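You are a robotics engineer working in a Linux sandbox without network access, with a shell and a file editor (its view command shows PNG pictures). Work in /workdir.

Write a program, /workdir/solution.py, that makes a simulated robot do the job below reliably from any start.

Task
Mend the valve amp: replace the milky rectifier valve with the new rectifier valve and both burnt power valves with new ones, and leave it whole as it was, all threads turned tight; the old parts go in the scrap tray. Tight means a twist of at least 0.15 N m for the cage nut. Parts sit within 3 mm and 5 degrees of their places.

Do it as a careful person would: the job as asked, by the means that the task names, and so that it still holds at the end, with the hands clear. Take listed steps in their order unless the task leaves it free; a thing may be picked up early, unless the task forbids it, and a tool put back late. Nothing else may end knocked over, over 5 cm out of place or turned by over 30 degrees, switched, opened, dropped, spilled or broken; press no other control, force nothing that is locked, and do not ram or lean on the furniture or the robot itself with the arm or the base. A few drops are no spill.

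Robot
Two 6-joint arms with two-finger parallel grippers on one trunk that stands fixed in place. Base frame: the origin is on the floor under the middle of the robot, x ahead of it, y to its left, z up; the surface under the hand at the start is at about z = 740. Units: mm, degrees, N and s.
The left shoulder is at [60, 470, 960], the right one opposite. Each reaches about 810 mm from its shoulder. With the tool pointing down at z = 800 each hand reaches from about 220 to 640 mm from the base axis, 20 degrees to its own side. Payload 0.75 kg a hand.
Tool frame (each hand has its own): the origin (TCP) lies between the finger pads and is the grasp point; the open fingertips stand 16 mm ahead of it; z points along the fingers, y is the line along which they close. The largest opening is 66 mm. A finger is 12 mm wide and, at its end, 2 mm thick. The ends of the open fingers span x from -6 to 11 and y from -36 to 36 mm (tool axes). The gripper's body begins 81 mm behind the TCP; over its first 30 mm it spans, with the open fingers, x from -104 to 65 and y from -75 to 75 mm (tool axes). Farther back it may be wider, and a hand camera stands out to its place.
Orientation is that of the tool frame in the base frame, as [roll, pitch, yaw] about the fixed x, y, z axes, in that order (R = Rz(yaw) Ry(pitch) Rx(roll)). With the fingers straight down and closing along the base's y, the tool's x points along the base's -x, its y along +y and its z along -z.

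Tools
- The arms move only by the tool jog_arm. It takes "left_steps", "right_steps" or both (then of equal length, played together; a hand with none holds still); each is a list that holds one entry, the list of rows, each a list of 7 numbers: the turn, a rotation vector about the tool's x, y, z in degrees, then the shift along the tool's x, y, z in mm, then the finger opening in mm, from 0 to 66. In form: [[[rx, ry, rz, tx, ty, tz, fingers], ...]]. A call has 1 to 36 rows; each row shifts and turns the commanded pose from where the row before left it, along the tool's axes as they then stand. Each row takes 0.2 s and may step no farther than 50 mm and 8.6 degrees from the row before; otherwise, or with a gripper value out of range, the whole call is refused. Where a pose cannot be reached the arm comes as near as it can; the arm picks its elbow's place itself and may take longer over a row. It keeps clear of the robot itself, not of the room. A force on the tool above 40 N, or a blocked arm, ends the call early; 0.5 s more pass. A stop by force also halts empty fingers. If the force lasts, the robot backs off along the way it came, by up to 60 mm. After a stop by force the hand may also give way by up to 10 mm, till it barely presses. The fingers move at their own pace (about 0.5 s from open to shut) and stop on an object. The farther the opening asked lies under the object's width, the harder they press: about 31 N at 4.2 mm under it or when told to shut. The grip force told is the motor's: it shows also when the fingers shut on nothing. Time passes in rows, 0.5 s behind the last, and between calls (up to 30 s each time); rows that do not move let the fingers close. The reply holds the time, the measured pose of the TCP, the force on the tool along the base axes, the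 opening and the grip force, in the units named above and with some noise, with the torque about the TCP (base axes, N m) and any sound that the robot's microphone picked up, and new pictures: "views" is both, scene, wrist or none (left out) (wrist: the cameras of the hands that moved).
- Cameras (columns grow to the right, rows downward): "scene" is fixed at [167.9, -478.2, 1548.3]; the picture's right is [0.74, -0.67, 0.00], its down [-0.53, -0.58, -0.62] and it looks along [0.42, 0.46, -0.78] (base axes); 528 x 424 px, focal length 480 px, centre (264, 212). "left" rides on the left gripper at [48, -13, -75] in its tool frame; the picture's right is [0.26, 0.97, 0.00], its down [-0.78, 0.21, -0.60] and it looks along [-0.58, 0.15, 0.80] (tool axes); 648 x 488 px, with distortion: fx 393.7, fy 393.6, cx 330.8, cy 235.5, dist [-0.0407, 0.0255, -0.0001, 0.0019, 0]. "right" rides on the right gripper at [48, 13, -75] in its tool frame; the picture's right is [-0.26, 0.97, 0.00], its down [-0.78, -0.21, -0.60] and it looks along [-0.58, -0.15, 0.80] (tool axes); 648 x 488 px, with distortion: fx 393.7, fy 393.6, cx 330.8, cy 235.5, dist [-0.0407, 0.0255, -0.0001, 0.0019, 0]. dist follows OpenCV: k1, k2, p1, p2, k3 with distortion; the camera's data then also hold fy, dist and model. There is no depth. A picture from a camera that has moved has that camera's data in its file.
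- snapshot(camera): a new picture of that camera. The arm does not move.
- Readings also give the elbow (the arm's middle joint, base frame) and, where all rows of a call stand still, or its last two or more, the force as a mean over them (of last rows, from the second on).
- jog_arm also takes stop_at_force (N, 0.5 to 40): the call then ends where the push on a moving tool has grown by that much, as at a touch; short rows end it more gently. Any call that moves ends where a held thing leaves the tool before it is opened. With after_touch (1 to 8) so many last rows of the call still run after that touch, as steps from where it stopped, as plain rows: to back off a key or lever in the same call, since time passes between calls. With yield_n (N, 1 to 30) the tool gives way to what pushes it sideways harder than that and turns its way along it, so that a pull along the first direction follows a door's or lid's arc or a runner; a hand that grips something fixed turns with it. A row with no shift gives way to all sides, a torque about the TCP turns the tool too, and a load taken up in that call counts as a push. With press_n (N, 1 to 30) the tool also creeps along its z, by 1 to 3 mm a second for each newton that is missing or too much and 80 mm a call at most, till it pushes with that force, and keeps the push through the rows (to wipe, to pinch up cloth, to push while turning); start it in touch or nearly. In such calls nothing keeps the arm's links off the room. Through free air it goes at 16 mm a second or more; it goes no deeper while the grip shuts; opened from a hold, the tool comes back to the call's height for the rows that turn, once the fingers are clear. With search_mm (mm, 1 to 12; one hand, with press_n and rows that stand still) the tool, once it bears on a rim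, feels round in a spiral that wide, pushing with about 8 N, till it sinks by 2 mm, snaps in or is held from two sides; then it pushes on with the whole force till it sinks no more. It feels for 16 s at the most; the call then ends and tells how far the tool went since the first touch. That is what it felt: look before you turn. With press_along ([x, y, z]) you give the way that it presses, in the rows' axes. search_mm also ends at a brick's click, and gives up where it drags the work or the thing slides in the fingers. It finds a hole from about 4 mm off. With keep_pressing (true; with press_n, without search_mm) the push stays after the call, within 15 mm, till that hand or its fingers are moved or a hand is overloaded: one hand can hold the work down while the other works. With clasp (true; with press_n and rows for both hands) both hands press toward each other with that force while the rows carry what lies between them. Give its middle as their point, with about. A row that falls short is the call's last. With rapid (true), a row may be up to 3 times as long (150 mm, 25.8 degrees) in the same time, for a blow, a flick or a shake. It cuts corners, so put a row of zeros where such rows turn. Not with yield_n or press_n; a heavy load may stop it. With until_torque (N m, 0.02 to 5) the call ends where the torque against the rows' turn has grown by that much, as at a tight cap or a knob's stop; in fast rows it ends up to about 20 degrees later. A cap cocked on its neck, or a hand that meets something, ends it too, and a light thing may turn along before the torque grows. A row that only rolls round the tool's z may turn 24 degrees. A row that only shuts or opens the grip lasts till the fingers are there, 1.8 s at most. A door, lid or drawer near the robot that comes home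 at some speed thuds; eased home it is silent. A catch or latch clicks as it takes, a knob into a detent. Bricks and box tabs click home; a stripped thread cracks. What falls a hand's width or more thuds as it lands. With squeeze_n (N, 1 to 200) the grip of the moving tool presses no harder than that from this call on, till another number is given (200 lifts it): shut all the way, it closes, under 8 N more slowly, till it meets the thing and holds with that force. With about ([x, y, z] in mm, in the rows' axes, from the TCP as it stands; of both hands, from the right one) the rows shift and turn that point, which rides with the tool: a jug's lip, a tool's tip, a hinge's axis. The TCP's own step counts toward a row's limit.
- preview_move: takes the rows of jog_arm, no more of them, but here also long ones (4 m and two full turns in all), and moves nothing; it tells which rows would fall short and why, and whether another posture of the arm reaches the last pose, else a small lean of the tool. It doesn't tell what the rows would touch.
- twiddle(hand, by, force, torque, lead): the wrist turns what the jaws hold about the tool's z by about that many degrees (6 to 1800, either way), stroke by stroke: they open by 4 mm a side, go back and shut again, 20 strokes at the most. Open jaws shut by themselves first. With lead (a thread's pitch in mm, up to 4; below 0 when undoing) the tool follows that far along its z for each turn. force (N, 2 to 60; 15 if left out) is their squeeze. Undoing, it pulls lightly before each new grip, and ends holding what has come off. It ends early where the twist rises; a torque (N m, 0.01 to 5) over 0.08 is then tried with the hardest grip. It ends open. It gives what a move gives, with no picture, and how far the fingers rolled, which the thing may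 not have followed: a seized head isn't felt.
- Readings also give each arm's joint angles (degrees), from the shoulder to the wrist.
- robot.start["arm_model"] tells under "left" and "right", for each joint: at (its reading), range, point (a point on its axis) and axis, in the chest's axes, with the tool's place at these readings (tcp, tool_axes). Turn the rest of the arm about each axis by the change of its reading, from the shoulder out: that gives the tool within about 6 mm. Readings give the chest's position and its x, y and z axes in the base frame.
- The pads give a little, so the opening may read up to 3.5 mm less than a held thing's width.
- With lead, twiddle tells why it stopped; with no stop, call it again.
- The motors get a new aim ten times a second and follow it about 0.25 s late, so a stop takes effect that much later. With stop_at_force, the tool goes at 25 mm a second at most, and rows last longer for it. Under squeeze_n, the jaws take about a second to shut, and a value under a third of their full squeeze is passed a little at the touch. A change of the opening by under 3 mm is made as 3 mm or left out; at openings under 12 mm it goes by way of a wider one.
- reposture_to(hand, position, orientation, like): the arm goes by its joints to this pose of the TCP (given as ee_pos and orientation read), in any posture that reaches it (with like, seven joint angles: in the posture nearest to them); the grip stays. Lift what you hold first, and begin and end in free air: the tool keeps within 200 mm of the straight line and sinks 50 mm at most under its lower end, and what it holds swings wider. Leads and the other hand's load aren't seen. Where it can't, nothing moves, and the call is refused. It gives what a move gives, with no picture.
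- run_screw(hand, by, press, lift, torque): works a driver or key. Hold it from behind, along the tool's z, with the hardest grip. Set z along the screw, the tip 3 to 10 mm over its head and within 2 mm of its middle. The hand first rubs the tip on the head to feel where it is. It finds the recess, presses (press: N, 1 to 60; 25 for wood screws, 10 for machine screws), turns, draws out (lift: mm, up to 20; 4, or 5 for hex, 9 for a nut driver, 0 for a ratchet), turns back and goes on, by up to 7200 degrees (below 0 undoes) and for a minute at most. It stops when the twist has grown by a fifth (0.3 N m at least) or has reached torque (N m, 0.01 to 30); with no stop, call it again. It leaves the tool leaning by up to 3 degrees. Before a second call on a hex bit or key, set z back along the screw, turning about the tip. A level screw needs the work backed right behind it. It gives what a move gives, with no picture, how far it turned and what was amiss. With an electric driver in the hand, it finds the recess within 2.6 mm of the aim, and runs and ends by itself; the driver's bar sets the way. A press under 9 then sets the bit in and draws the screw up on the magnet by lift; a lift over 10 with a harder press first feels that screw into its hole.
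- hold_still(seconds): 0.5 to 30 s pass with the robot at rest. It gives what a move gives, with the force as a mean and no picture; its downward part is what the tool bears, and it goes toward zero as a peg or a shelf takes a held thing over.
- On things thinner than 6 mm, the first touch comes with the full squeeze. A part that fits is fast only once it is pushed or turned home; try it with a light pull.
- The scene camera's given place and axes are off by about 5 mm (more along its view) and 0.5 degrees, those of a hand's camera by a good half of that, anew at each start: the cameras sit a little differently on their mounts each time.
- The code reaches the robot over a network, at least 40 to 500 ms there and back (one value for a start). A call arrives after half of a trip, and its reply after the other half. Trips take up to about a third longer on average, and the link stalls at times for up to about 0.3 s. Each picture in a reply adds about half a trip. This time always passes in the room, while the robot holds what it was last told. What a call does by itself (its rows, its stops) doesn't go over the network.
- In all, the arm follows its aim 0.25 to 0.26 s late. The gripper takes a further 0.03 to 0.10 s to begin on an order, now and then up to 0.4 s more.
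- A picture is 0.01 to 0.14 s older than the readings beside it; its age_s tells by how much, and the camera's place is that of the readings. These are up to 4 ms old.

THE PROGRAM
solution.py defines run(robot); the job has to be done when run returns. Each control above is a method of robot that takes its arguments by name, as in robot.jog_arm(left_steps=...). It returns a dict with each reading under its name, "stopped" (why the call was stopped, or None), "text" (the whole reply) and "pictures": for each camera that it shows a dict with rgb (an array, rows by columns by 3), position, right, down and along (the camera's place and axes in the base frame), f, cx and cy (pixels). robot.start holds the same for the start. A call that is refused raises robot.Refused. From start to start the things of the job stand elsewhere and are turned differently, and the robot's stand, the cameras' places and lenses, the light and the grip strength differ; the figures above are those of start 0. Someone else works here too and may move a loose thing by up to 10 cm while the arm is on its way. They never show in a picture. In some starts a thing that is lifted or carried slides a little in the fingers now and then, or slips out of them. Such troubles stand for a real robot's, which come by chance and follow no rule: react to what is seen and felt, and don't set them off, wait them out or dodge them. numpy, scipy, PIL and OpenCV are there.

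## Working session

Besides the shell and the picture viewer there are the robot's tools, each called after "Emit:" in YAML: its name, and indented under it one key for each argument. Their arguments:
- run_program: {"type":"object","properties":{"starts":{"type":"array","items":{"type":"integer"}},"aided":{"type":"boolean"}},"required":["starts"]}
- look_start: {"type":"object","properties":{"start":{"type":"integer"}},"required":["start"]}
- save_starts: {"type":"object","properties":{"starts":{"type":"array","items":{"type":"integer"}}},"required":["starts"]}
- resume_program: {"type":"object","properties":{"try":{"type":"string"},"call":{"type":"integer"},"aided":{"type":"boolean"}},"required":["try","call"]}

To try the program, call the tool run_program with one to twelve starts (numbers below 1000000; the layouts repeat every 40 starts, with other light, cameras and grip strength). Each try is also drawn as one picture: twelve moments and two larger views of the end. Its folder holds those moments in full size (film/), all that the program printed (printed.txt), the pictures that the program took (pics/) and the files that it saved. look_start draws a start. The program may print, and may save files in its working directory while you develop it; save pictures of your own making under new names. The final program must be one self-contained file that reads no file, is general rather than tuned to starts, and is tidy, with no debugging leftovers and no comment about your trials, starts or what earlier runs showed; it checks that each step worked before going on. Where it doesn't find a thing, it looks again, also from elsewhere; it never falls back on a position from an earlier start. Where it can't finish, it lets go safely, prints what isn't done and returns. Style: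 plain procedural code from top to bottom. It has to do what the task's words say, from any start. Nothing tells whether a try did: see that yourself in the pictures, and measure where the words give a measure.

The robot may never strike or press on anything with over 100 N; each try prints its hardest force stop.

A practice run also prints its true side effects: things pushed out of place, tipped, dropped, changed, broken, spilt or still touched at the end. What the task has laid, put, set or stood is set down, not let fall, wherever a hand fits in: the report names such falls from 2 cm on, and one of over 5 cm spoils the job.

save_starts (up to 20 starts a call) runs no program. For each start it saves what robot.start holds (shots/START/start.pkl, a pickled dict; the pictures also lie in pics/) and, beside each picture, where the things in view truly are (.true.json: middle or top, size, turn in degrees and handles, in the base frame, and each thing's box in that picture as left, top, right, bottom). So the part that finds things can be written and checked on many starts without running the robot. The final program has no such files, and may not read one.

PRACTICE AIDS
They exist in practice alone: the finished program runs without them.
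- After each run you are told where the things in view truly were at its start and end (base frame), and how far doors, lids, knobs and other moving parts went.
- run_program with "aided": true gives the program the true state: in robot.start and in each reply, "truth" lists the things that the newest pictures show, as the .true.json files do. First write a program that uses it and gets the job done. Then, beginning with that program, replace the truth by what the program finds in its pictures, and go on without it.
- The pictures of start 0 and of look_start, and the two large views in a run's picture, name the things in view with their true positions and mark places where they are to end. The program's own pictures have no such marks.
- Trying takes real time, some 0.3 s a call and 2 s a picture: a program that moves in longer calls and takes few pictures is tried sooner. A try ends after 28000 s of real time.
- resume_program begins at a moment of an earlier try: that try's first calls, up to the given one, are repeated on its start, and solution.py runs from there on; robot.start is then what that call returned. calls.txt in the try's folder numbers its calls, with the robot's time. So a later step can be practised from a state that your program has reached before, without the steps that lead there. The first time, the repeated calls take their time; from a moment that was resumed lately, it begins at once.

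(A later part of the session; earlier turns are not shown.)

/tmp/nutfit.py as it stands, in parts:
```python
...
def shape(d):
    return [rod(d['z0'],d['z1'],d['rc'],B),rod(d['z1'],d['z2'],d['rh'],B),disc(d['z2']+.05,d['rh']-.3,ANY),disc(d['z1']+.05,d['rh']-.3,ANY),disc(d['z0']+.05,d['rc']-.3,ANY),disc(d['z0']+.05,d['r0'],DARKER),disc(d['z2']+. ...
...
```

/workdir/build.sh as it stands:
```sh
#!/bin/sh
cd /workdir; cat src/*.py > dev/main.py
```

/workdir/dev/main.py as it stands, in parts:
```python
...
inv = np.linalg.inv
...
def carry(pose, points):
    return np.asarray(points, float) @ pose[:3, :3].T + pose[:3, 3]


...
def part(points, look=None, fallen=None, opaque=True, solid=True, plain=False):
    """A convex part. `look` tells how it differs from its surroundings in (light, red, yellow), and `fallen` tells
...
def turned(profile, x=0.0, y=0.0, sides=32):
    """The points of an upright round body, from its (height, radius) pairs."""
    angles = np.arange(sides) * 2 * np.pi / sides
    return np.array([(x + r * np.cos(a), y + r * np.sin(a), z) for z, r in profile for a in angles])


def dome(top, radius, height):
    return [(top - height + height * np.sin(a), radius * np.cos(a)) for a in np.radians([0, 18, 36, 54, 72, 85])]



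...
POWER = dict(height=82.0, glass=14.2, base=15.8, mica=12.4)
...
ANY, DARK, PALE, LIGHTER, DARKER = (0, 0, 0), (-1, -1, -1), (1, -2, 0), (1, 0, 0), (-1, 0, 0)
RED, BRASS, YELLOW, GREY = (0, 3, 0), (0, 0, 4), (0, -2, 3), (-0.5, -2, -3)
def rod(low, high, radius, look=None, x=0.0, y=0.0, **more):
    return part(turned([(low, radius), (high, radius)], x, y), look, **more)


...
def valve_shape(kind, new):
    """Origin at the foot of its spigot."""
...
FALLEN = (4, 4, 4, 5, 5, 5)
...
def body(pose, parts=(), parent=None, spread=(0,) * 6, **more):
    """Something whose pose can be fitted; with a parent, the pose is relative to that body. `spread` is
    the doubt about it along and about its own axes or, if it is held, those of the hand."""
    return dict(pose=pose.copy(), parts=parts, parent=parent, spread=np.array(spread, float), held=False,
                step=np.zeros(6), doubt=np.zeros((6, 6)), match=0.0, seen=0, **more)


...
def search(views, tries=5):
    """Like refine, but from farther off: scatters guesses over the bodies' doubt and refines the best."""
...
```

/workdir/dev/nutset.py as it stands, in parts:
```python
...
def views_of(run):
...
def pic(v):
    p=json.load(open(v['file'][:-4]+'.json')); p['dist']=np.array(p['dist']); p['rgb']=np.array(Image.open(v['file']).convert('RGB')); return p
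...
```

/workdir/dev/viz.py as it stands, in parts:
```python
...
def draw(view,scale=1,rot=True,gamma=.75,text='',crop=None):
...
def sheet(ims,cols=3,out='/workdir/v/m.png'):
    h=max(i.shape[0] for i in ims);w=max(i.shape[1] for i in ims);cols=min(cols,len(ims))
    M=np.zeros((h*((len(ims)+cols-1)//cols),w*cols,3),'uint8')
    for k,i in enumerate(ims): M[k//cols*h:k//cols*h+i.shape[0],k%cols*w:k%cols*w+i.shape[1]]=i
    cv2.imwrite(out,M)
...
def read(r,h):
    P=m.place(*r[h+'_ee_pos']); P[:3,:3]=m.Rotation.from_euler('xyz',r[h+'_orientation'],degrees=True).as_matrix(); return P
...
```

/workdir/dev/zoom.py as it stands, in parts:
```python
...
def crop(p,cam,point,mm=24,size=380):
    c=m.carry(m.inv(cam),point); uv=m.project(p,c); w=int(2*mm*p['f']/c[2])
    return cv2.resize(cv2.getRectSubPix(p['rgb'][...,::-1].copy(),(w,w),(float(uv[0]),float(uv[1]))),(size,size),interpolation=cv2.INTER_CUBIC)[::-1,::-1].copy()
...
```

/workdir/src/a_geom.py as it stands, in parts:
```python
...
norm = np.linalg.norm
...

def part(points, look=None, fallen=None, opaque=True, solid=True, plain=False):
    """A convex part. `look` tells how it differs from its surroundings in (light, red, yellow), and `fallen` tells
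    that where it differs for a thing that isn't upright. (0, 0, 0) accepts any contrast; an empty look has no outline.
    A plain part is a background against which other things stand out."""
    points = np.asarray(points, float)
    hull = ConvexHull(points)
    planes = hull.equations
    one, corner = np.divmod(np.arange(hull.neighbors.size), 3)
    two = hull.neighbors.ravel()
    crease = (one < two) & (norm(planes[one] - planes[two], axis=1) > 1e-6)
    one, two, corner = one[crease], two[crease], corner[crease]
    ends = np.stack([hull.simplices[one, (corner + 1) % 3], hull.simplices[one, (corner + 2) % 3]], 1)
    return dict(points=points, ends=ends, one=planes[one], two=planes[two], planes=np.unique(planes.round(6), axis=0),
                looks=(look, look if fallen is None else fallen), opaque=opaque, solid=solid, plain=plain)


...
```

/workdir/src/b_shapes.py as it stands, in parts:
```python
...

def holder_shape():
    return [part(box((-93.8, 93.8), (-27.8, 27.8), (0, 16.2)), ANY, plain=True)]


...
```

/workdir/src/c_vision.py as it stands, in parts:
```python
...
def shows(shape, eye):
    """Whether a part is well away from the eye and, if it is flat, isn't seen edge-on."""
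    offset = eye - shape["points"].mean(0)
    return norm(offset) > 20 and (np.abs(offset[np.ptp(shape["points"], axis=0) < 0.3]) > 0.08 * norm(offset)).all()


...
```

```bash
cd /workdir && cat dev/reach.py; cat dev/dry.py; cat dev/sol_drop.py dev/sol_res.py dev/sol_full.py; cat /tmp/two.sh; ls runs | tail -30
```

```text
"""which fallen valves can be gripped, by which family of grips"""
import sys,pickle,time,os; sys.path.insert(0,'/workdir/dev')
import dry, drops, main as m; from main import *
T=pickle.load(open('/workdir/dev/truefit3.pkl','rb'))
D=[r for r in sorted(drops.load(),key=lambda r:r['name']) if r['name'][:3]=='old' and r['t']['tilt']>10]
S=[(r['file'][9:-4],int(r['file'].split('/')[0][9:]),int(r['name'][3]),inv(r['W'])@T[r['file']]) for r in D]
def lying(c,yaw,k): return place(*c)@turn(z=yaw+90)@turn(y=93)@place(z=-KINDS[k]['height']/2)
S+=[('42_2',2,1,lying((556,18,809),8,1)),('42_6',6,2,lying((547,-135,809),-163,2)),('42_9',9,0,lying((606,146,776),-70,0))]
def scene(start,k,P):
    assert dry.dry(start,None,steps=4+k) is None
    cell=dry.CELL[0]; thing=cell['old'][k]; z=P[:3,2]
    thing.update(pose=place(*P[:3,3])@turn(z=np.degrees(np.arctan2(z[1],z[0])))@turn(y=lean(P)),parent=None)
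    for a in 'left','right': park(cell,cell[a])
    return cell,thing
if __name__=='__main__':
  for name,start,k,P in S[int(sys.argv[1])::int(sys.argv[2])]:
    cell,thing=scene(start,k,P); H=thing['kind']['height']; out=[]
    TI=(90,70,110,50,130,35,145)
    fam=dict(now=thing['other_grips'],
             base=[grip_at(h,0,s*t) for h in (H-32,H-18,22) for t in TI for s in (1,-1)],
             back=[grip_at(h,0,s*t,4) for h in (H-32,H-18,22) for t in TI for s in (1,-1)],
             swivel=[grip_at(h,0,s*t,3)@place(*PADS)@turn(z=w)@inv(place(*PADS)) for h in (H-32,H-18,22) for t in TI for s in (1,-1) for w in (25,-25)],
             shift=[grip_at(h,0,s*t,3)@place(y=w) for h in (H-32,H-18,22) for t in TI for s in (1,-1) for w in (6,-6)])
    for f,G in fam.items():
        c=choose_grip(cell,[cell['left'],cell['right']],thing,thing['pose'],G,(),4,1)
        if c: out.append(f+':'+c[0]['name'][0]); break
    print('x',name,f'old{k}',carry(thing['pose'],middle_of(thing))-(501,-50,740),f"{heading(thing['pose']):.0f}/{lean(P):.0f}",*out,flush=True)
"""kinematic dry run of the job: ideal arms, looks always succeed"""
import sys,pickle,time,json,glob; sys.path.insert(0,'/workdir/dev')
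import main as m; from main import *
np.set_printoptions(precision=0,suppress=True,linewidth=200)
def holder_of(s):
    for f in glob.glob(f'/workdir/shots/{s}/pics/*.true.json'):
        j=json.load(open(f)); j=j if isinstance(j,list) else j.get('things',j)
        for t in j:
            if t['name']=='valve holder': return upright(*t['centre'][:2],740,t['yaw']+90)
    return upright(545,-307,740,-6)
LOG=[]; CELL=[None]; CHECK=False; WIDTH={'left':0,'right':0}
def play(arm,steps,rest=2,**k):
    f=sys._getframe(1); n=[]
    while f and f.f_code.co_filename.endswith('main.py'): n.append(f.f_code.co_name); f=f.f_back
    poses=[true_pose(arm,j) for j,_ in steps]
    c=clearance(CELL[0],arm,poses).min() if CHECK else 0
    set_joints(arm,forward(arm,steps[-1][0])); arm['aim']=forward(arm,steps[-1][0]); arm['grip']=steps[-1][1]
    arm['gap']=max(steps[-1][1],WIDTH[arm['name']]); arm['hand']['parts']=hand_shape(arm['gap']); arm['force']=np.zeros(3); arm['heard']='snap'
    LOG.append(f"{arm['name'][0]} {'<'.join(x for x in n if x!='follow')} n={len(steps)} top={max(p[2,3] for p in poses):.0f} {where(arm)[:3,3]} q{arm['joints']} c={c:.0f}")
def look(cell,arms,loose=(),*a,**k):
    for t in cell['things']: t['match'],t['seen']=1,100
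    return True
def find(cell,t):
    t['pose']=HOLDER[0] if t is cell['holder'] else TRAY[0]
    park(cell,other_arm(cell,t['arm'])); assert peer(cell,t['arm'],t['pose'][:3,3],330)
_lift=m.lift
def lift(arm,t,g,*a): WIDTH[arm['name']]=width_at(t,g)-1.6; return _lift(arm,t,g,*a)
def pull(arm,h,most): move(arm,up(where(arm),h)); return True
def lower(arm,pose,most=15): move(arm,pose)
def find_amp(cell,arm):
    travel(cell, arm, facing(arm, (520, 0, TABLE + 40), -30 * arm["side"], 8, 450))
    return inv(place(501,-50,740))@where(arm),place(501,-50,740)
m.play=play; m.look=look; m.lift=lift; m.pull=pull; m.lower=lower; m.learn_lag=lambda *a:None; m.find_amp=find_amp; m.learn_warp=lambda a:None; m.find=find
m.push=lambda arm,poses,f,p=None: move(arm,up(poses[-1],-3))
m.twirl=lambda arm,nut,way,r,t: (move(arm,world_pose(nut)@NUT_GRIP),way>0)[1]
_ap=m.approach; GR=[]
def approach(cell,arm,t,g):
    P=world_pose(t)@g
    GR.append(f"{arm['name'][0]}.{t['name'][:3]} {heading(g):.0f}/{180-lean(g):.0f}:{ease(arm,P,P@place(z=-70),*[x@g for x in t['goals'] if t.get('well_held')]):.0f}/{clearance(cell,arm,[P],opening_for(t,g),[t])[0]:.0f}"); return _ap(cell,arm,t,g)
m.approach=approach
_rel=m.release
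def release(arm,parent=None):
    t=arm['load']
    if t is not None and parent is None: GR.append(f"down@{world_pose(t)[:2,3]}/{lean(world_pose(t)):.0f}")
    _rel(arm,parent)
m.release=release
HOLDER=[None]; TRAY=[place(537,230,740)]
def dry(start,rng=None,after=None,steps=None):
    class R: pass
    r=R(); r.start=pickle.load(open(f'/workdir/shots/{start}/start.pkl','rb'))
    arms=new_arm(r,'left'),new_arm(r,'right')
    cell=CELL[0]=dict(left=arms[0],right=arms[1],lost=None,things=[a['hand'] for a in arms]+[body(np.eye(4),stand_shape())]); LOG.clear(); GR.clear(); HOLDER[0]=holder_of(start)
    for a in arms:
        a['lag']*=0
        if rng is not None: a['warp'][:9]=rng.normal(size=9)*[1.5,.8,1,3.5,2,2.5,12,10,3]; set_joints(a,forward(a,a['joints']))
    for k,(text,step,*args) in enumerate(STEPS[:steps]):
        try:
            step(cell,*args)
            if after: after(cell,k)
        except Trouble as t: return f'{text}: {t} | '+LOG[-1]
if __name__=='__main__':
    for s in range(int(sys.argv[1]),40,int(sys.argv[2])):
        t=time.time(); print(s,holder_of(s)[:2,3],round(heading(holder_of(s))),dry(s,np.random.default_rng(s),steps=12),*(GR if s<2 else GR[7:]),f'{time.time()-t:.0f}s',flush=True)
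import sys; sys.path.insert(0,'/workdir/dev')
import hook, pickle, numpy as np
import main as m
PLAN={1:{1:15,4:30},2:{1:45,5:120},3:{1:120,6:250},4:{1:230,4:330},5:{2:30,5:40},6:{2:70,6:150},9:{2:130,4:200},10:{2:200,5:300},
      11:{2:330,7:100},12:{1:80,8:30,11:150},13:{2:100,10:250},14:{1:30,9:200,11:330}}
def run(robot):
    K=pickle.load(open('/workdir/dev/startkeys.pkl','rb')); here=np.r_[robot.start['right_ee_pos'],robot.start['left_ee_pos']]
    plan=PLAN[min(K,key=lambda k:np.linalg.norm(K[k]-here))]; print('plan',plan)
    attempt=m.attempt
    def with_drop(robot,cell,step,*a):
        k=[k for k,s in enumerate(m.STEPS) if s[1] is step and tuple(s[2:])==a]
        hook.S['drop']=plan.get(k[0]) if k else None
        return attempt(robot,cell,step,*a)
    m.attempt=with_drop
    m.run(hook.Robot(robot))
import sys; sys.path.insert(0,'/workdir/dev')
import hook
import main as m
def run(robot):
    robot=hook.Robot(robot)
    cell=hook.restore('035_start7','t89')
    hook.go_on(robot,cell,1,4,True) and hook.go_on(robot,cell,10,12)
import sys; sys.path.insert(0,'/workdir/dev')
import hook
import main as m
def run(robot):
    m.run(hook.Robot(robot))
export OMP_NUM_THREADS=1 OPENBLAS_NUM_THREADS=1; f=$1; shift; (timeout 570 python3 $f 0 2 "$@" > /tmp/s0.txt 2>&1 &  timeout 570 python3 $f 1 2 "$@" > /tmp/s1.txt 2>&1; wait); cat /tmp/s0.txt /tmp/s1.txt | sort -k2,2
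036_start3
036_start4
037_start62
037_start73
038_start0
038_start18
038_start19
038_start20
038_start23
038_start24
038_start25
038_start26
038_start27
038_start73
039_start7
040_start27
040_start8
041_start7
042_start1
042_start10
042_start11
042_start12
042_start13
042_start14
042_start2
042_start3
042_start4
042_start5
042_start6
042_start9
```

```bash
cd /workdir && cat dev/seektest.py; cat dev/nutset.py; cat dev/zoom.py; ls dev; df -h . | tail -1
```

```text
import sys,time,pickle; sys.path.insert(0,'/workdir/dev')
import drops, viz, main as m; from main import *
def shape_of(n):
    if n[:3] in('old','new'): return valve_shape(KINDS[int(n[3])],n[:3]=='new')
    return getattr(m,n+'_shape')()
def mid(n): return (0,0,KINDS[int(n[3])]['height']/2) if n[:3] in('old','new') else (0,0,9 if n=='nut' else 60)
T=pickle.load(open('/workdir/dev/truefit3.pkl','rb'))
D=drops.load()
def scene(r):
    things=dict(r['things'])
    for o in D:
        if o['file'][:12]==r['file'][:12] and o['file']<r['file']: things[o['name']]=T[o['file']]
    for k in range(3):
        n=f'old{k}'
        if n not in things and n!=r['name']:
            c=[t for tl in r['truth'] for t in tl if drops.WORD[n] in t['name'] and abs(t['centre'][0]-537)<12 and abs(t['centre'][1]-230-38*(1-k))<14]
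            if c: things[n]=r['W']@place(*c[0]['centre'])@turn(z=c[0]['yaw']+90)@turn(y=93)@inv(place(*mid(n)))
    return [body(p,[dict(s,looks=(None,None)) for s in shape_of(k)],name=k) for k,p in things.items() if k not in('left','right','?')]
def test(r,count,sp):
    n=r['name']; known=scene(r)
    for v in r['views']: v['picture']=dict(v['picture'])
    cell=dict(left=dict(hand=None),right=dict(hand=None),things=[]); amp=body(r['amp'])
    cell['left']['side']=1; m.list_things(cell,amp)
    thing=cell[n] if n in cell else cell[n[:3]][int(n[3])]
    cell['holder']['pose']=r['things']['holder']
    thing.update(pose=upright(*r['at'][:2,3],TABLE,heading(r['at'])),parent=None); cell['things']=known+[thing]
    views=[(v['picture'],body(v['camera'],spread=(sp,sp,sp,0,0,0)),[thing,body(v['hand'],hand_shape(v['gap']))]+known) for v in r['views']][:count]
    if n[:3] in('old','new'):
        for p,c,t in views: mask(p,c,t[1:])
    t=time.time(); ok=seek(cell,views,thing,thing['pose'][:3,3]+(0,0,30),140,5)
    P=inv(r['W'])@own_pose(thing); e=carry(P,mid(n))-r['t']['centre']
    ang=np.degrees(np.arccos(np.clip(own_pose(thing)[:3,2]@T[r['file']][:3,2],-1,1)))
    d=norm(np.array(r['t']['centre'][:2])-carry(inv(r['W']),r['at'][:3,3])[:2])
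    return views,f"| d{d:.0f} err {norm(e):.0f}/{ang:.0f} {share_matched([thing]):.2f}/{thing['seen']} {time.time()-t:.0f}s "+('' if norm(e)<8 and ang<14 else 'BAD')+('' if ok else ' no')
if __name__=='__main__':
    for r in D[int(sys.argv[1])::int(sys.argv[2])]:
        if len(sys.argv)>3 and not any(w in r['file']+r['name'] for w in sys.argv[3:]): continue
        out=[]
        for count,sp in ((1,1.5),(3,1.5)):
            views,txt=test(r,count,sp); out.append(txt)
        print(r['file'],r['name'],r['t']['tilt'],*out,flush=True); key=r['file'].replace('/','_')[:-4]
        viz.sheet([viz.draw(v,text=key) for v in views],3,f'/tmp/fit_{key}.png')
        for v in r['views']: v['picture']=None
"""nut views from hooked runs -> dev/nutset.pkl (paths only)"""
import sys,pickle,glob,json,numpy as np; sys.path.insert(0,'/workdir/dev')
import main as m
from PIL import Image
def views_of(run):
    obs=pickle.load(open(f'/workdir/runs/{run}/obs.pkl','rb')); files=[f for f in sorted(glob.glob(f'/workdir/runs/{run}/pics/*.png')) if 'scene' not in f]
    need=sum(len(o['arms']) for o in obs); files=files[-need:]; out=[]
    if len(files)<need: return []
    for o in obs:
        for n,a in o['arms'].items():
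            f=files.pop(0)
            if n not in f: return []
            out.append(dict(run=run,call=o['call'],caller=o['caller'],ok=o['ok'],file=f,cam=a['pose']@a['mount'],arm=n,hand=a['pose'],gap=a['gap'],things=o['things'],hands=o['hands']))
    return out
def pic(v):
    p=json.load(open(v['file'][:-4]+'.json')); p['dist']=np.array(p['dist']); p['rgb']=np.array(Image.open(v['file']).convert('RGB')); return p
SH=dict(amp=m.amp_shape,cage=m.cage_shape,tray=m.tray_shape,holder=m.holder_shape)
def others(v,blank=True):
    T=[m.body(P,SH[k]()) for k,P in v['things'].items() if k in SH]+[m.body(v['hand'],m.hand_shape(v['gap']))]
    for t in T:
        if blank: t['parts']=[dict(s,looks=(None,None)) for s in t['parts']]
    return T
if __name__=='__main__':
    out=[]
    for d in sorted(glob.glob('/workdir/runs/03[589]*')+glob.glob('/workdir/runs/04*')):
        V=views_of(d.split('/')[-1]); print(d,len(V)); out+=V
    pickle.dump(out,open('/workdir/dev/nutset.pkl','wb'))
import sys,pickle,glob,json,cv2,numpy as np; sys.path.insert(0,'/workdir/dev')
import main as m, viz
from PIL import Image
def views_of(run):
    """(call, picture, camera pose, obs) of all single-arm looks of a hooked run"""
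    obs=pickle.load(open(f'/workdir/runs/{run}/obs.pkl','rb')); files=[f for f in sorted(glob.glob(f'/workdir/runs/{run}/pics/*.png')) if 'scene' not in f]
    pics=[]
    for f in files:
        p=json.load(open(f[:-4]+'.json')); p['file']=f; p['dist']=np.array(p['dist']); pics.append(p)
    need=sum(len(o['arms']) for o in obs); pics=pics[-need:]; out=[]
    for o in obs:
        for n,a in o['arms'].items():
            p=pics.pop(0); assert n in p['file'],(n,p['file'],o['call']); p['rgb']=np.array(Image.open(p['file']).convert('RGB'))
            out.append((o['call'],p,a['pose']@a['mount'],o,a))
    return out
def crop(p,cam,point,mm=24,size=380):
    c=m.carry(m.inv(cam),point); uv=m.project(p,c); w=int(2*mm*p['f']/c[2])
    return cv2.resize(cv2.getRectSubPix(p['rgb'][...,::-1].copy(),(w,w),(float(uv[0]),float(uv[1]))),(size,size),interpolation=cv2.INTER_CUBIC)[::-1,::-1].copy()
if __name__=='__main__':
    V=views_of(sys.argv[1]); P=np.array(sys.argv[2:5],float); calls=list(map(int,sys.argv[5:]))
    viz.sheet([crop(p,cam,P) for c,p,cam,o,a in V if c in calls],4)
__pycache__
amp1.py
amp2.py
ba0.py
ba1.py
cams0.pkl
cams1.pkl
chk.py
coarse.py
collect.py
corr1.py
data.py
dims.pkl
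dims2.pkl
drops.py
dry.py
ev.py
fing.py
fing2.py
fing3.py
grasp.py
hook.py
hull.py
kin.py
main.py
models.py
nutset.pkl
nutset.py
reach.py
rig.py
scan.py
seektest.py
show.py
slides.py
sol_drop.py
sol_full.py
sol_res.py
startkeys.pkl
stiff.py
t_find.py
t_kin.py
tf3.py
tf4.py
tf5.py
truefit.pkl
truefit.py
truefit2.pkl
truefit3.pkl
unwrap.py
viz.py
zoom.py
/dev/vda        252G  4.7G   77G   6% /
```

```bash
cd /workdir && grep -n "INJECT\|HUNT\|SETTLE\|Trouble\|APPROACH\|FAILED\|truth new" runs/042_start14/trace.txt | tail -50 | cut -c1-200; cat dev/viz.py | head -60
```

```text
455:[351 1156s] HUNT new valve [ 363.1 -140.5  756.4] -85/92 0.54/87 1 views 4s
456:[352 1156s] LOOK confirm FAILED amp 0.98/266 r[-0.4  0.2 -0.8 -0.  -0.1 -0. ] new2 0.53/84 d[-0. -0.  0.  0.  0. -0.] 6.2s
459:[354 1169s] HUNT new valve [ 363.5 -140.1  755.4] -85/93 0.58/93 2 views 6s
462:[356 1182s] HUNT new valve [ 363.4 -140.5  755.9] -85/94 0.53/86 1 views 4s
464:[357 1182s] SETTLE new2 [ 363.3 -140.6  756.2] -85/94 -> [ 363.3 -140.6  755.4] -85/93 
465:[357 1182s]   truth new rectifier valve [501.0, 7.0, 841.0] -90.0 0
466:[357 1182s]   truth new power valve [501.0, -50.0, 837.0] -91.0 0
467:[357 1182s]   truth new power valve [357.0, -158.0, 755.0] 14.0 92
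468:[357 1182s] APPROACH right new2 grip -0/90 [ 363.3 -140.6  755.4] -85/93
470:[359 1197s] LOOK sight FAILED amp 0.86/14 r[ 1.3 -1.   0.5  0.4  0.2  0. ] new2 0.52/111 d[ 0.  0.  0. -0.  0. -0.] 2.5s
471:[359 1197s] Trouble: the new valve isn't where it was.
475:[360 1197s]   truth new rectifier valve [501.0, 7.0, 841.0] -90.0 0
476:[360 1197s]   truth new power valve [501.0, -50.0, 837.0] -91.0 0
477:[360 1197s]   truth new power valve [357.0, -158.0, 755.0] 14.0 92
492:[367 1217s] HUNT new valve [ 362.4 -140.9  757.3] -85/92 0.59/45 1 views 5s
495:[369 1227s] HUNT new valve [ 363.1 -140.7  756.5] -85/93 0.49/86 1 views 4s
497:[370 1227s] SETTLE new2 [ 363.8 -140.6  755.3] -85/94 -> [ 363.8 -140.6  755.4] -85/93 
498:[370 1227s]   truth new rectifier valve [501.0, 7.0, 841.0] -90.0 0
499:[370 1227s]   truth new power valve [501.0, -50.0, 837.0] -91.0 0
500:[370 1227s]   truth new power valve [357.0, -158.0, 755.0] 14.0 92
501:[370 1227s] APPROACH right new2 grip -0/90 [ 363.8 -140.6  755.4] -85/93
505:[374 1247s] LOOK sight FAILED amp 0.00/0 r[ 0.7 -1.7  1.1  0.3  0.1 -0. ] new2 0.48/149 d[ 0.  0.  0.  0. -0.  0.] 2.6s
506:[374 1247s] Trouble: the new valve isn't where it was.
510:[375 1247s]   truth new rectifier valve [501.0, 7.0, 841.0] -90.0 0
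511:[375 1247s]   truth new power valve [501.0, -50.0, 837.0] -91.0 0
512:[375 1247s]   truth new power valve [357.0, -158.0, 755.0] 14.0 92
527:[382 1267s] HUNT new valve [ 364.3 -140.7  756.4] -89/93 0.55/44 1 views 4s
530:[384 1276s] HUNT new valve [ 363.9 -140.9  754.7] -86/95 0.58/84 1 views 4s
532:[385 1276s] SETTLE new2 [ 364.  -140.9  754.9] -86/95 -> [ 364.  -140.9  755.4] -86/93 
533:[385 1276s]   truth new rectifier valve [501.0, 7.0, 841.0] -90.0 0
534:[385 1276s]   truth new power valve [501.0, -50.0, 837.0] -91.0 0
535:[385 1276s]   truth new power valve [357.0, -158.0, 755.0] 14.0 92
536:[385 1276s] APPROACH right new2 grip -0/90 [ 364.  -140.9  755.4] -86/93
538:[387 1291s] LOOK sight FAILED amp 0.86/14 r[ 1.1 -0.9  1.   0.3  0.1 -0. ] new2 0.51/113 d[ 0.  0.  0.  0. -0. -0.] 2.8s
539:[387 1291s] Trouble: the new valve isn't where it was.
543:[388 1291s]   truth new rectifier valve [501.0, 7.0, 841.0] -90.0 0
544:[388 1291s]   truth new power valve [501.0, -50.0, 837.0] -91.0 0
545:[388 1291s]   truth new power valve [357.0, -158.0, 755.0] 14.0 92
560:[395 1311s] HUNT new valve [ 362.3 -141.2  757.6] -85/92 0.53/44 1 views 5s
563:[397 1322s] HUNT new valve [ 363.2 -140.8  756.3] -85/93 0.53/86 1 views 3s
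564:[398 1322s] LOOK confirm FAILED amp 0.98/274 r[-0.5  0.3 -0.5 -0.  -0.1 -0. ] new2 0.52/86 d[0. 0. 0. 0. 0. 0.] 4.8s
567:[400 1334s] HUNT new valve [ 363.9 -139.7  754.7] -86/93 0.53/93 2 views 6s
570:[402 1347s] HUNT new valve [ 364.  -140.4  755.1] -85/94 0.55/86 1 views 4s
572:[403 1347s] SETTLE new2 [ 363.8 -140.5  755.5] -85/94 -> [ 363.8 -140.5  755.4] -85/93 
573:[403 1347s]   truth new rectifier valve [501.0, 7.0, 841.0] -90.0 0
574:[403 1347s]   truth new power valve [501.0, -50.0, 837.0] -91.0 0
575:[403 1347s]   truth new power valve [357.0, -158.0, 755.0] 14.0 92
576:[403 1347s] APPROACH right new2 grip -0/90 [ 363.8 -140.5  755.4] -85/93
581:[408 1369s] LOOK sight FAILED amp 1.00/3 r[ 0.8 -1.6  1.2  0.3  0.  -0. ] new2 0.48/145 d[-0.  0.  0.  0.  0.  0.] 2.4s
582:[408 1369s] Trouble: the new valve isn't where it was.
import main as m, cv2, numpy as np
from data import load_run, load_pic, rgb, rundir
def draw(view,scale=1,rot=True,gamma=.75,text='',crop=None):
    pic,cam,things=view
    im=((pic['rgb'][...,::-1]/255.)**gamma*255).astype('uint8')
    im=cv2.resize(im,None,fx=scale,fy=scale,interpolation=cv2.INTER_CUBIC)
    for rim in m.outlines(pic,cam,things,4.0 if scale<2 else 3.):
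        m.find_edges(rim,2); ok=rim['clear']*(abs(m.misfit(rim))<1.2)>.3
        for p,o in zip(m.rim_pixels(rim),ok):
            cv2.circle(im,tuple(int(a) for a in np.rint(((p+.5)*scale-.5)*16)),16,(0,255,0) if o else (255,0,255),-1,cv2.LINE_AA,4)
    if crop is not None:
        c=m.project(pic,m.carry(m.inv(m.world_pose(cam)),np.array(crop[0],float)))*scale; w=crop[1]
        im=cv2.getRectSubPix(im,(w,w),(float(round(c[0])),float(round(c[1]))))
    if rot and 'dist' in pic: im=im[::-1,::-1].copy()
    cv2.putText(im,text,(4,14),0,.5,(0,255,255),1,cv2.LINE_AA)
    return im
def sheet(ims,cols=3,out='/workdir/v/m.png'):
    h=max(i.shape[0] for i in ims);w=max(i.shape[1] for i in ims);cols=min(cols,len(ims))
    M=np.zeros((h*((len(ims)+cols-1)//cols),w*cols,3),'uint8')
    for k,i in enumerate(ims): M[k//cols*h:k//cols*h+i.shape[0],k%cols*w:k%cols*w+i.shape[1]]=i
    cv2.imwrite(out,M)
def pic_of(r,h):
    p=dict(r['pictures'][h]); 
    if 'rgb' not in p: p['rgb']=rgb(p)
    return p
def read(r,h):
    P=m.place(*r[h+'_ee_pos']); P[:3,:3]=m.Rotation.from_euler('xyz',r[h+'_orientation'],degrees=True).as_matrix(); return P
def fitdims(make,dims,names,rounds=(4,3,2,2),sig=3.):
    """make(dims) sets the parts of all bodies and returns the views; fits named dims and all free poses"""
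    for reach in rounds:
        views=make(dims); free=m.moving_parts(views)
        rims=[r for v in views for r in m.outlines(*v,4.)]
        for r in rims: m.find_edges(r,reach)
        # which part and which weights each point belongs to
        for r in rims:
            own=[]
            for P in r['points']: own.append(None)
            A=np.concatenate([s['points'][s['ends'][:,0]] for s in r['thing']['parts']]);B=np.concatenate([s['points'][s['ends'][:,1]] for s in r['thing']['parts']])
            off=np.cumsum([0]+[len(s['points']) for s in r['thing']['parts']])
            E=np.concatenate([s['ends']+o for s,o in zip(r['thing']['parts'],off)])
            D=B-A;L=(D*D).sum(1)+1e-12
            t=np.clip(((r['points'][:,None]-A)*D).sum(2)/L,0,1)
            d=np.linalg.norm(r['points'][:,None]-A-t[...,None]*D,axis=2);k=d.argmin(1)
            r['ij']=E[k];r['t']=t[np.arange(len(k)),k][:,None]
        def setpts():
            for r in rims:
                P=np.concatenate([s['points'] for s in r['thing']['parts']])
                r['points']=P[r['ij'][:,0]]*(1-r['t'])+P[r['ij'][:,1]]*r['t']
        meas=lambda: np.concatenate([m.misfit(r) for r in rims])
        e=meas(); cols=[]
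        offs=np.cumsum([0]+[len(r['points']) for r in rims])
        def dep(t,b):
            while t is not None:
                if t is b: return True
                t=t['parent']
            return False
        for b,a in free:
            b['step'][a]+=.01; c=np.zeros(len(e))
            for r,o,o2 in zip(rims,offs,offs[1:]):
                if dep(r['camera'],b) or dep(r['thing'],b): c[o:o2]=(m.misfit(r)-e[o:o2])*b['spread'][a]/.01
```

```bash
cd /workdir && cat > /tmp/lv.py <<'E'
import sys; sys.path.insert(0,'/workdir/dev')
import nutset, viz, zoom, main as m, numpy as np, cv2
V=nutset.views_of('042_start14'); print(len(V))
ims=[]
for v in V:
    if v['call'] in (352,359,374,387,357,370):
        p=nutset.pic(v); P=v['things']['new2']
        if v['call']==352: P=[w for w in V if w['call']==357][0]['things']['new2']
        ims.append(zoom.crop(p,v['cam'],m.carry(P,(0,0,41)),55,520))
viz.sheet(ims,3)
E
python3 /tmp/lv.py
```

```text
86
```

View /workdir/v/m.png

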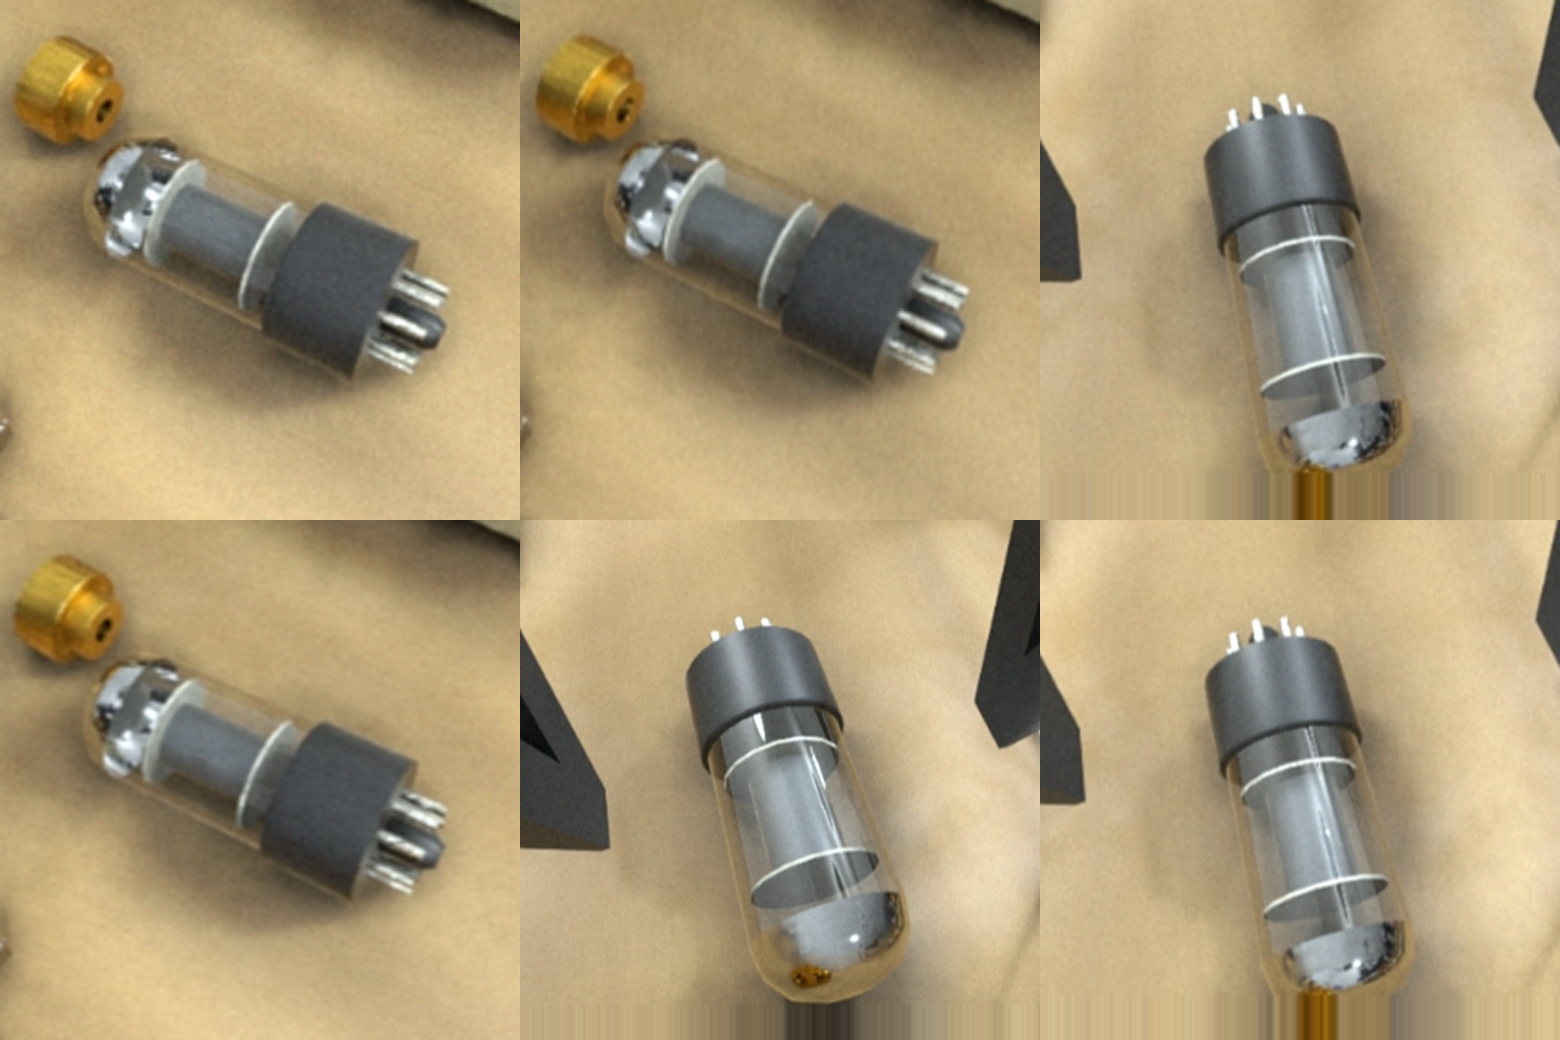

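```bash
cd /workdir && cat > /tmp/lv2.py <<'E'
import sys; sys.path.insert(0,'/workdir/dev')
import nutset, viz, zoom, main as m, numpy as np, cv2
from main import *
V=nutset.views_of('042_start14')
def shape2(kind):
    height, glass, base, mica = kind.values()
    cap = dome(height, glass, 11)
    bulb = turned([(28, glass)] + cap)
    parts = [rod(0, 12, 4, solid=False), rod(12, 33, base, DARK, fallen=ANY)]
    return parts + [part(bulb, opaque=False), part(turned(cap), ANY), rod(39.5, 40, mica, LIGHTER, fallen=ANY),
                    rod(height - 18, height - 17.5, mica, fallen=ANY), rod(40.4, height - 18, 7.3, DARKER, fallen=GREY)]
ims=[]
for sh in (valve_shape(POWER,True),shape2(POWER)):
  for v in V:
    if v['call'] in (357,359,374):
        p=nutset.pic(v); P=v['things']['new2']
        t=body(P,sh,spread=FALLEN); view=(p,body(v['cam']),[t]); search([view])
        print(v['call'],t['match'],t['seen'],t['step'])
        c=carry(inv(v['cam'])@P,(0,0,41)); s=520/(110*p['f']/c[2])
        ims.append(viz.draw(view,scale=s,crop=(carry(P,(0,0,41)),520)))
viz.sheet(ims,3)
E
python3 /tmp/lv2.py
```

```text
357 0.5571867540053416 86 [ 0.07 -0.04 -0.02 -0.02 -0.03 -0.02]
359 0.5096838906465991 110 [-0.98 -0.78  1.12 -1.85 -1.76 -0.39]
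374 0.4578743743890675 150 [ 0.05 -0.7   0.55 -0.65  1.99  0.28]
357 0.6135742402331528 114 [-1.04 -0.27  0.09 -3.85 -1.58 -0.15]
359 0.520141258312748 158 [-2.77 -1.    0.22 -2.05 -0.51  0.03]
374 0.5391716778914951 221 [-1.46 -0.58 -0.87  0.81  2.09  0.34]
```

View /workdir/v/m.png

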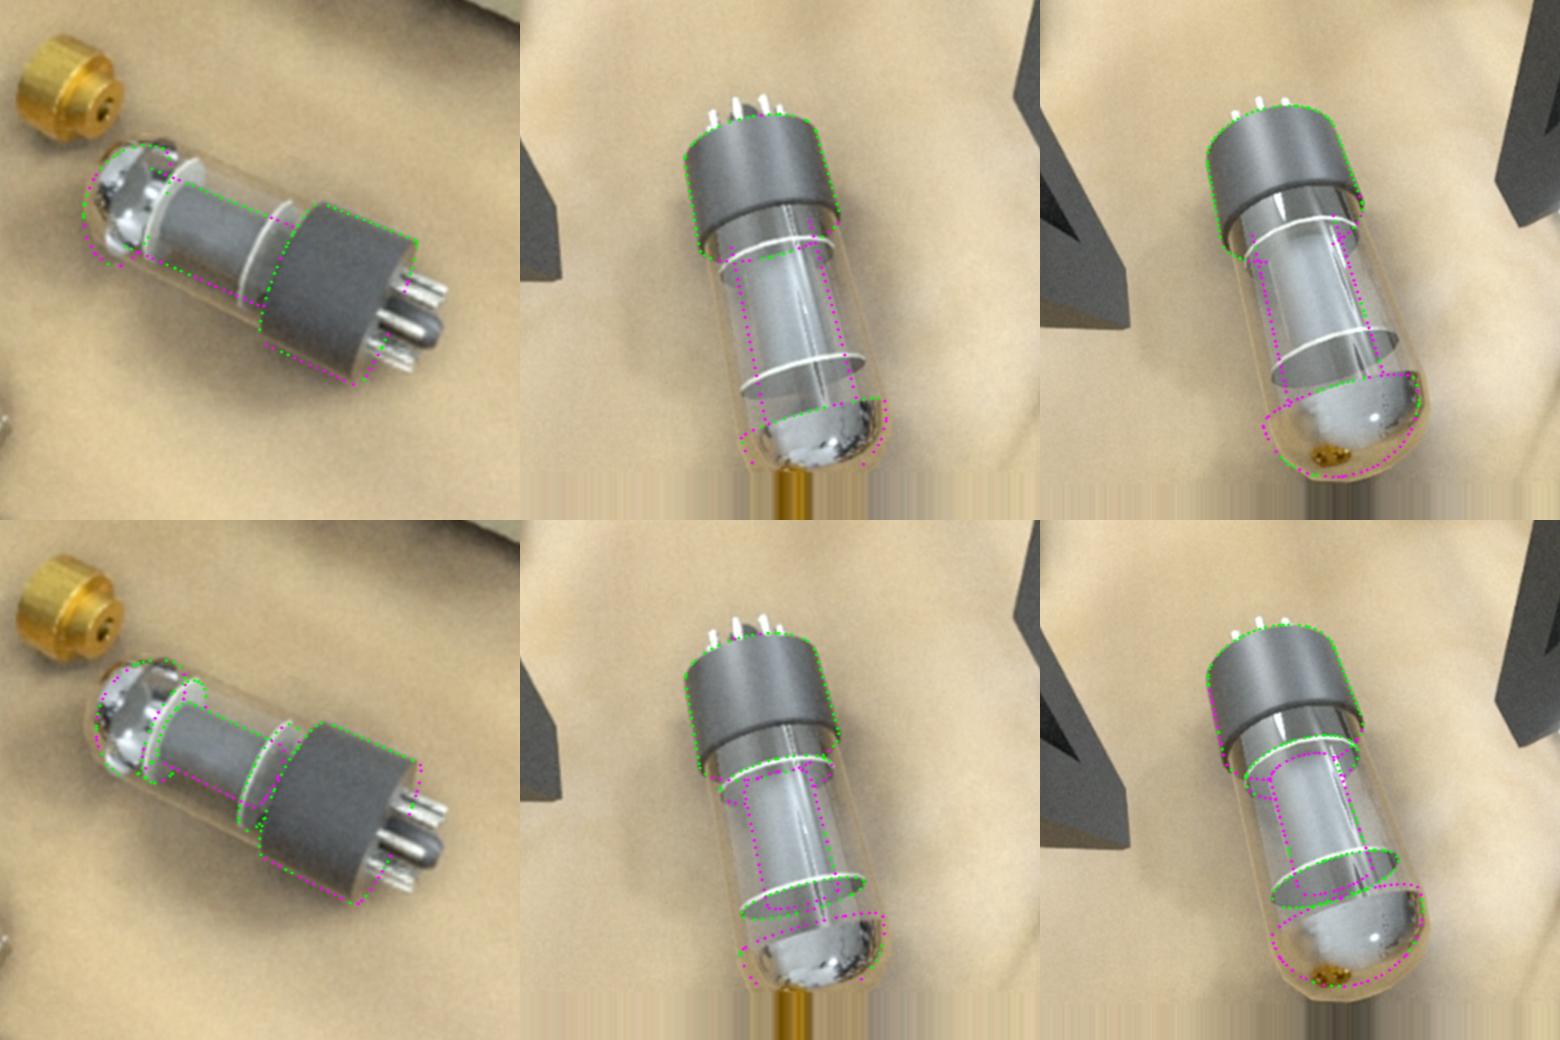

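```bash
cd /workdir && cat > /tmp/lv3.py <<'E'
import sys; sys.path.insert(0,'/workdir/dev')
import nutset, viz, zoom, main as m, numpy as np, cv2
from main import *
V=[v for v in nutset.views_of('042_start14') if v['call'] in (357,359,370,374,387,408)]
for v in V: v['pic']=nutset.pic(v)
def shape2(kind,z1=39.5,z2=18,th=.5,r=None,look=ANY,cap_look=(),mr=0):
    height, glass, base, mica = kind.values(); mica+=mr
    cap = dome(height, glass, 11)
    bulb = turned([(28, glass)] + cap)
    parts = [rod(0, 12, 4, solid=False), rod(12, 33, base, DARK, fallen=ANY)]
    return parts + [part(bulb, opaque=False), part(turned(cap), ANY,cap_look), rod(z1, z1+th, mica, LIGHTER, fallen=look),
                    rod(height - z2, height - z2+th, mica, fallen=look), rod(40.4, height - 18, 7.3, DARKER, fallen=())]+([rod(30,height-8,r,fallen=GREY,opaque=False)] if r else [])
for k in [{},dict(look=LIGHTER),dict(z2=19),dict(z2=20),dict(z2=17),dict(z1=38.5),dict(z1=40.5),dict(th=1),dict(mr=.4),dict(mr=-.4),dict(r=7.5),dict(r=8.2),dict(r=9),dict(cap_look=ANY)]:
    out=[]
    for v in V:
        t=body(v['things']['new2'],shape2(POWER,**k),spread=FALLEN); view=(v['pic'],body(v['cam']),[t]); search([view],3)
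        out.append(t['match'])
    print(k,np.round(out,2),round(np.mean(out),2),flush=True)
E
python3 /tmp/lv3.py; sh /tmp/two.sh dev/seektest.py new
```

```text
{} [0.7  0.81 0.65 0.82 0.81 0.78] 0.76
{'look': (1, 0, 0)} [0.7  0.61 0.63 0.64 0.5  0.6 ] 0.61
{'z2': 19} [0.76 0.86 0.66 0.87 0.86 0.91] 0.82
{'z2': 20} [0.7  0.8  0.7  0.86 0.81 0.87] 0.79
{'z2': 17} [0.63 0.63 0.62 0.64 0.59 0.65] 0.63
{'z1': 38.5} [0.69 0.72 0.69 0.69 0.69 0.68] 0.69
{'z1': 40.5} [0.68 0.85 0.66 0.83 0.86 0.84] 0.78
{'th': 1} [0.6  0.83 0.62 0.78 0.81 0.82] 0.74
{'mr': 0.4} [0.68 0.8  0.67 0.82 0.8  0.81] 0.76
{'mr': -0.4} [0.63 0.77 0.63 0.83 0.77 0.83] 0.74
{'r': 7.5} [0.61 0.6  0.58 0.64 0.61 0.57] 0.6
{'r': 8.2} [0.52 0.59 0.56 0.64 0.59 0.59] 0.58
{'r': 9} [0.57 0.59 0.58 0.61 0.59 0.56] 0.58
{'cap_look': (0, 0, 0)} [0.62 0.66 0.62 0.66 0.67 0.63] 0.65
036_start14/drop_5.pkl new0 92 | d75 err 133/78 0.44/35 4s BAD | d75 err 133/78 0.44/35 2s BAD
036_start15/drop_5.pkl new0 93 | d43 err 2/2 0.53/56 4s  | d43 err 2/2 0.54/110 6s 
036_start16/drop_5.pkl new0 0 | d3 err 3/0 0.81/66 4s  | d3 err 2/0 0.79/111 6s 
036_start17/drop_5.pkl new0 0 | d5 err 2/1 0.70/63 4s  | d5 err 5/0 0.77/161 10s 
036_start4/drop_5.pkl new0 0 | d2 err 2/0 0.79/42 4s  | d2 err 5/0 0.83/152 10s 
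036_start14/drop_6.pkl new1 94 | d57 err 4/12 0.42/39 5s  | d57 err 5/12 0.48/140 9s 
036_start15/drop_6.pkl new1 0 | d57 err 2/2 0.71/55 4s  | d57 err 2/1 0.74/149 11s 
036_start16/drop_6.pkl new1 92 | d193 err 146/173 0.34/57 5s BAD no | d193 err 258/156 0.38/63 6s BAD no
036_start2/drop_6.pkl new1 94 | d55 err 5/173 0.51/46 5s BAD | d55 err 2/1 0.53/125 10s 
036_start3/drop_6.pkl new1 94 | d90 err 215/80 0.38/44 4s BAD no | d90 err 3/5 0.52/135 10s 
036_start4/drop_6.pkl new1 0 | d5 err 3/1 0.79/46 4s  | d5 err 3/1 0.82/132 11s 
036_start13/drop_7.pkl new2 115 | d98 err 9/22 0.54/40 5s BAD | d98 err 4/19 0.41/142 12s BAD
036_start14/drop_7.pkl new2 93 | d55 err 3/2 0.56/43 5s  | d55 err 4/4 0.57/117 11s 
036_start16/drop_7.pkl new2 97 | d38 err 139/127 0.50/47 5s BAD | d38 err 4/3 0.54/59 6s 
036_start17/drop_7.pkl new2 94 | d72 err 4/5 0.43/47 4s  | d72 err 4/3 0.35/77 6s  no
036_start2/drop_7.pkl new2 93 | d46 err 53/167 0.37/53 4s BAD no | d46 err 1/3 0.47/96 11s 
036_start3/drop_7.pkl new2 0 | d7 err 2/4 0.52/36 5s  | d7 err 4/2 0.79/129 10s 
```

```bash
cd /workdir && python3 - <<'E'
s=open('src/b_shapes.py').read()
old=s[s.index("    return parts + [part(bulb, opaque=False), part(turned(cap), ANY)"):s.index("def holder_shape")]
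new='''    return parts + [part(bulb, opaque=False), part(turned(cap), ANY, ()), rod(39.7, 40.2, mica, LIGHTER, fallen=ANY),
                    rod(height - 19, height - 18.5, mica, fallen=ANY), rod(40.4, height - 19, 7.3, DARKER, fallen=())]


'''
open('src/b_shapes.py','w').write(s.replace(old,new))
E
./build.sh; sh /tmp/two.sh dev/seektest.py new
```

```text
036_start14/drop_5.pkl new0 92 | d75 err 89/62 0.54/40 4s BAD | d75 err 89/62 0.54/40 2s BAD
036_start15/drop_5.pkl new0 93 | d43 err 4/10 0.51/43 4s  | d43 err 3/7 0.70/85 5s 
036_start16/drop_5.pkl new0 0 | d3 err 3/0 0.81/65 3s  | d3 err 2/0 0.79/110 5s 
036_start17/drop_5.pkl new0 0 | d5 err 2/1 0.70/61 3s  | d5 err 2/0 0.77/164 8s 
036_start4/drop_5.pkl new0 0 | d2 err 2/0 0.79/41 3s  | d2 err 5/0 0.83/149 8s 
036_start14/drop_6.pkl new1 94 | d57 err 4/11 0.68/34 4s  | d57 err 3/14 0.70/115 9s 
036_start15/drop_6.pkl new1 0 | d57 err 2/2 0.69/54 4s  | d57 err 2/1 0.74/141 9s 
036_start16/drop_6.pkl new1 92 | d193 err 118/177 0.42/56 4s BAD | d193 err 60/9 0.39/56 6s BAD no
036_start2/drop_6.pkl new1 94 | d55 err 23/54 0.37/37 4s BAD no | d55 err 2/2 0.66/114 9s 
036_start3/drop_6.pkl new1 94 | d90 err 257/80 0.44/28 4s BAD | d90 err 4/13 0.59/101 9s 
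036_start4/drop_6.pkl new1 0 | d5 err 3/1 0.79/46 4s  | d5 err 3/1 0.81/133 9s 
036_start13/drop_7.pkl new2 115 | d98 err 38/118 0.42/37 4s BAD | d98 err 6/23 0.59/116 10s BAD
036_start14/drop_7.pkl new2 93 | d55 err 21/95 0.42/39 4s BAD | d55 err 40/1 0.40/100 10s BAD
036_start16/drop_7.pkl new2 97 | d38 err 143/46 0.40/42 4s BAD | d38 err 121/135 0.36/90 6s BAD no
036_start17/drop_7.pkl new2 94 | d72 err 92/117 0.40/46 4s BAD no | d72 err 22/46 0.44/64 6s BAD
036_start2/drop_7.pkl new2 93 | d46 err 71/86 0.37/40 4s BAD no | d46 err 33/99 0.45/99 10s BAD
036_start3/drop_7.pkl new2 0 | d7 err 2/4 0.52/36 4s  | d7 err 4/2 0.79/129 9s 
```

```bash
cd /workdir && python3 - <<'E'
s=open('src/a_geom.py').read()
s=s.replace("def part(points, look=None, fallen=None, opaque=True, solid=True, plain=False):","def part(points, look=None, fallen=None, opaque=True, solid=True, plain=False, nearest=20.0):")
s=s.replace('''    A plain part is a background against which other things stand out."""''','''    A plain part is a background against which other things stand out. From under `nearest` mm, a part isn't looked for."""''')
s=s.replace("opaque=opaque, solid=solid, plain=plain)","opaque=opaque, solid=solid, plain=plain, nearest=nearest)")
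open('src/a_geom.py','w').write(s)
s=open('src/c_vision.py').read()
s=s.replace("return norm(offset) > 20 and","return norm(offset) > shape[\"nearest\"] and")
open('src/c_vision.py','w').write(s)
s=open('src/b_shapes.py').read()
s=s.replace("rod(40.4, height - 19, 7.3, DARKER, fallen=())]","""rod(40.4, height - 19, 7.3, DARKER, fallen=()),
                    rod(30, height - 8, 9, fallen=GREY, opaque=False, nearest=280)]""")
open('src/b_shapes.py','w').write(s)
E
./build.sh; sh /tmp/two.sh dev/seektest.py new
```

```text
036_start14/drop_5.pkl new0 92 | d75 err 61/25 0.38/42 5s BAD no | d75 err 61/25 0.38/42 2s BAD no
036_start15/drop_5.pkl new0 93 | d43 err 2/2 0.57/57 5s  | d43 err 2/2 0.59/113 6s 
036_start16/drop_5.pkl new0 0 | d3 err 3/0 0.81/65 4s  | d3 err 2/0 0.79/110 6s 
036_start17/drop_5.pkl new0 0 | d5 err 2/1 0.70/61 4s  | d5 err 2/0 0.77/164 10s 
036_start4/drop_5.pkl new0 0 | d2 err 2/0 0.79/41 4s  | d2 err 5/0 0.83/149 10s 
036_start14/drop_6.pkl new1 94 | d57 err 4/10 0.59/43 5s  | d57 err 3/11 0.57/150 11s 
036_start15/drop_6.pkl new1 0 | d57 err 2/2 0.69/54 4s  | d57 err 2/1 0.74/141 11s 
036_start16/drop_6.pkl new1 92 | d193 err 118/177 0.42/56 5s BAD | d193 err 257/175 0.30/87 7s BAD no
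036_start2/drop_6.pkl new1 94 | d55 err 7/172 0.47/49 5s BAD | d55 err 3/3 0.52/143 10s 
036_start3/drop_6.pkl new1 94 | d90 err 250/105 0.34/46 5s BAD no | d90 err 4/7 0.52/141 11s 
036_start4/drop_6.pkl new1 0 | d5 err 3/1 0.75/47 4s  | d5 err 3/1 0.81/133 11s 
036_start13/drop_7.pkl new2 115 | d98 err 5/23 0.46/42 5s BAD | d98 err 4/21 0.41/157 13s BAD
036_start14/drop_7.pkl new2 93 | d55 err 2/1 0.55/47 5s  | d55 err 2/2 0.56/135 12s 
036_start16/drop_7.pkl new2 97 | d38 err 4/7 0.56/40 4s  | d38 err 4/4 0.57/70 6s 
036_start17/drop_7.pkl new2 94 | d72 err 5/4 0.57/49 5s  | d72 err 3/3 0.45/91 6s 
036_start2/drop_7.pkl new2 93 | d46 err 52/165 0.33/60 4s BAD no | d46 err 0/5 0.56/110 11s 
036_start3/drop_7.pkl new2 0 | d7 err 2/4 0.52/36 5s  | d7 err 4/2 0.79/129 10s 
```

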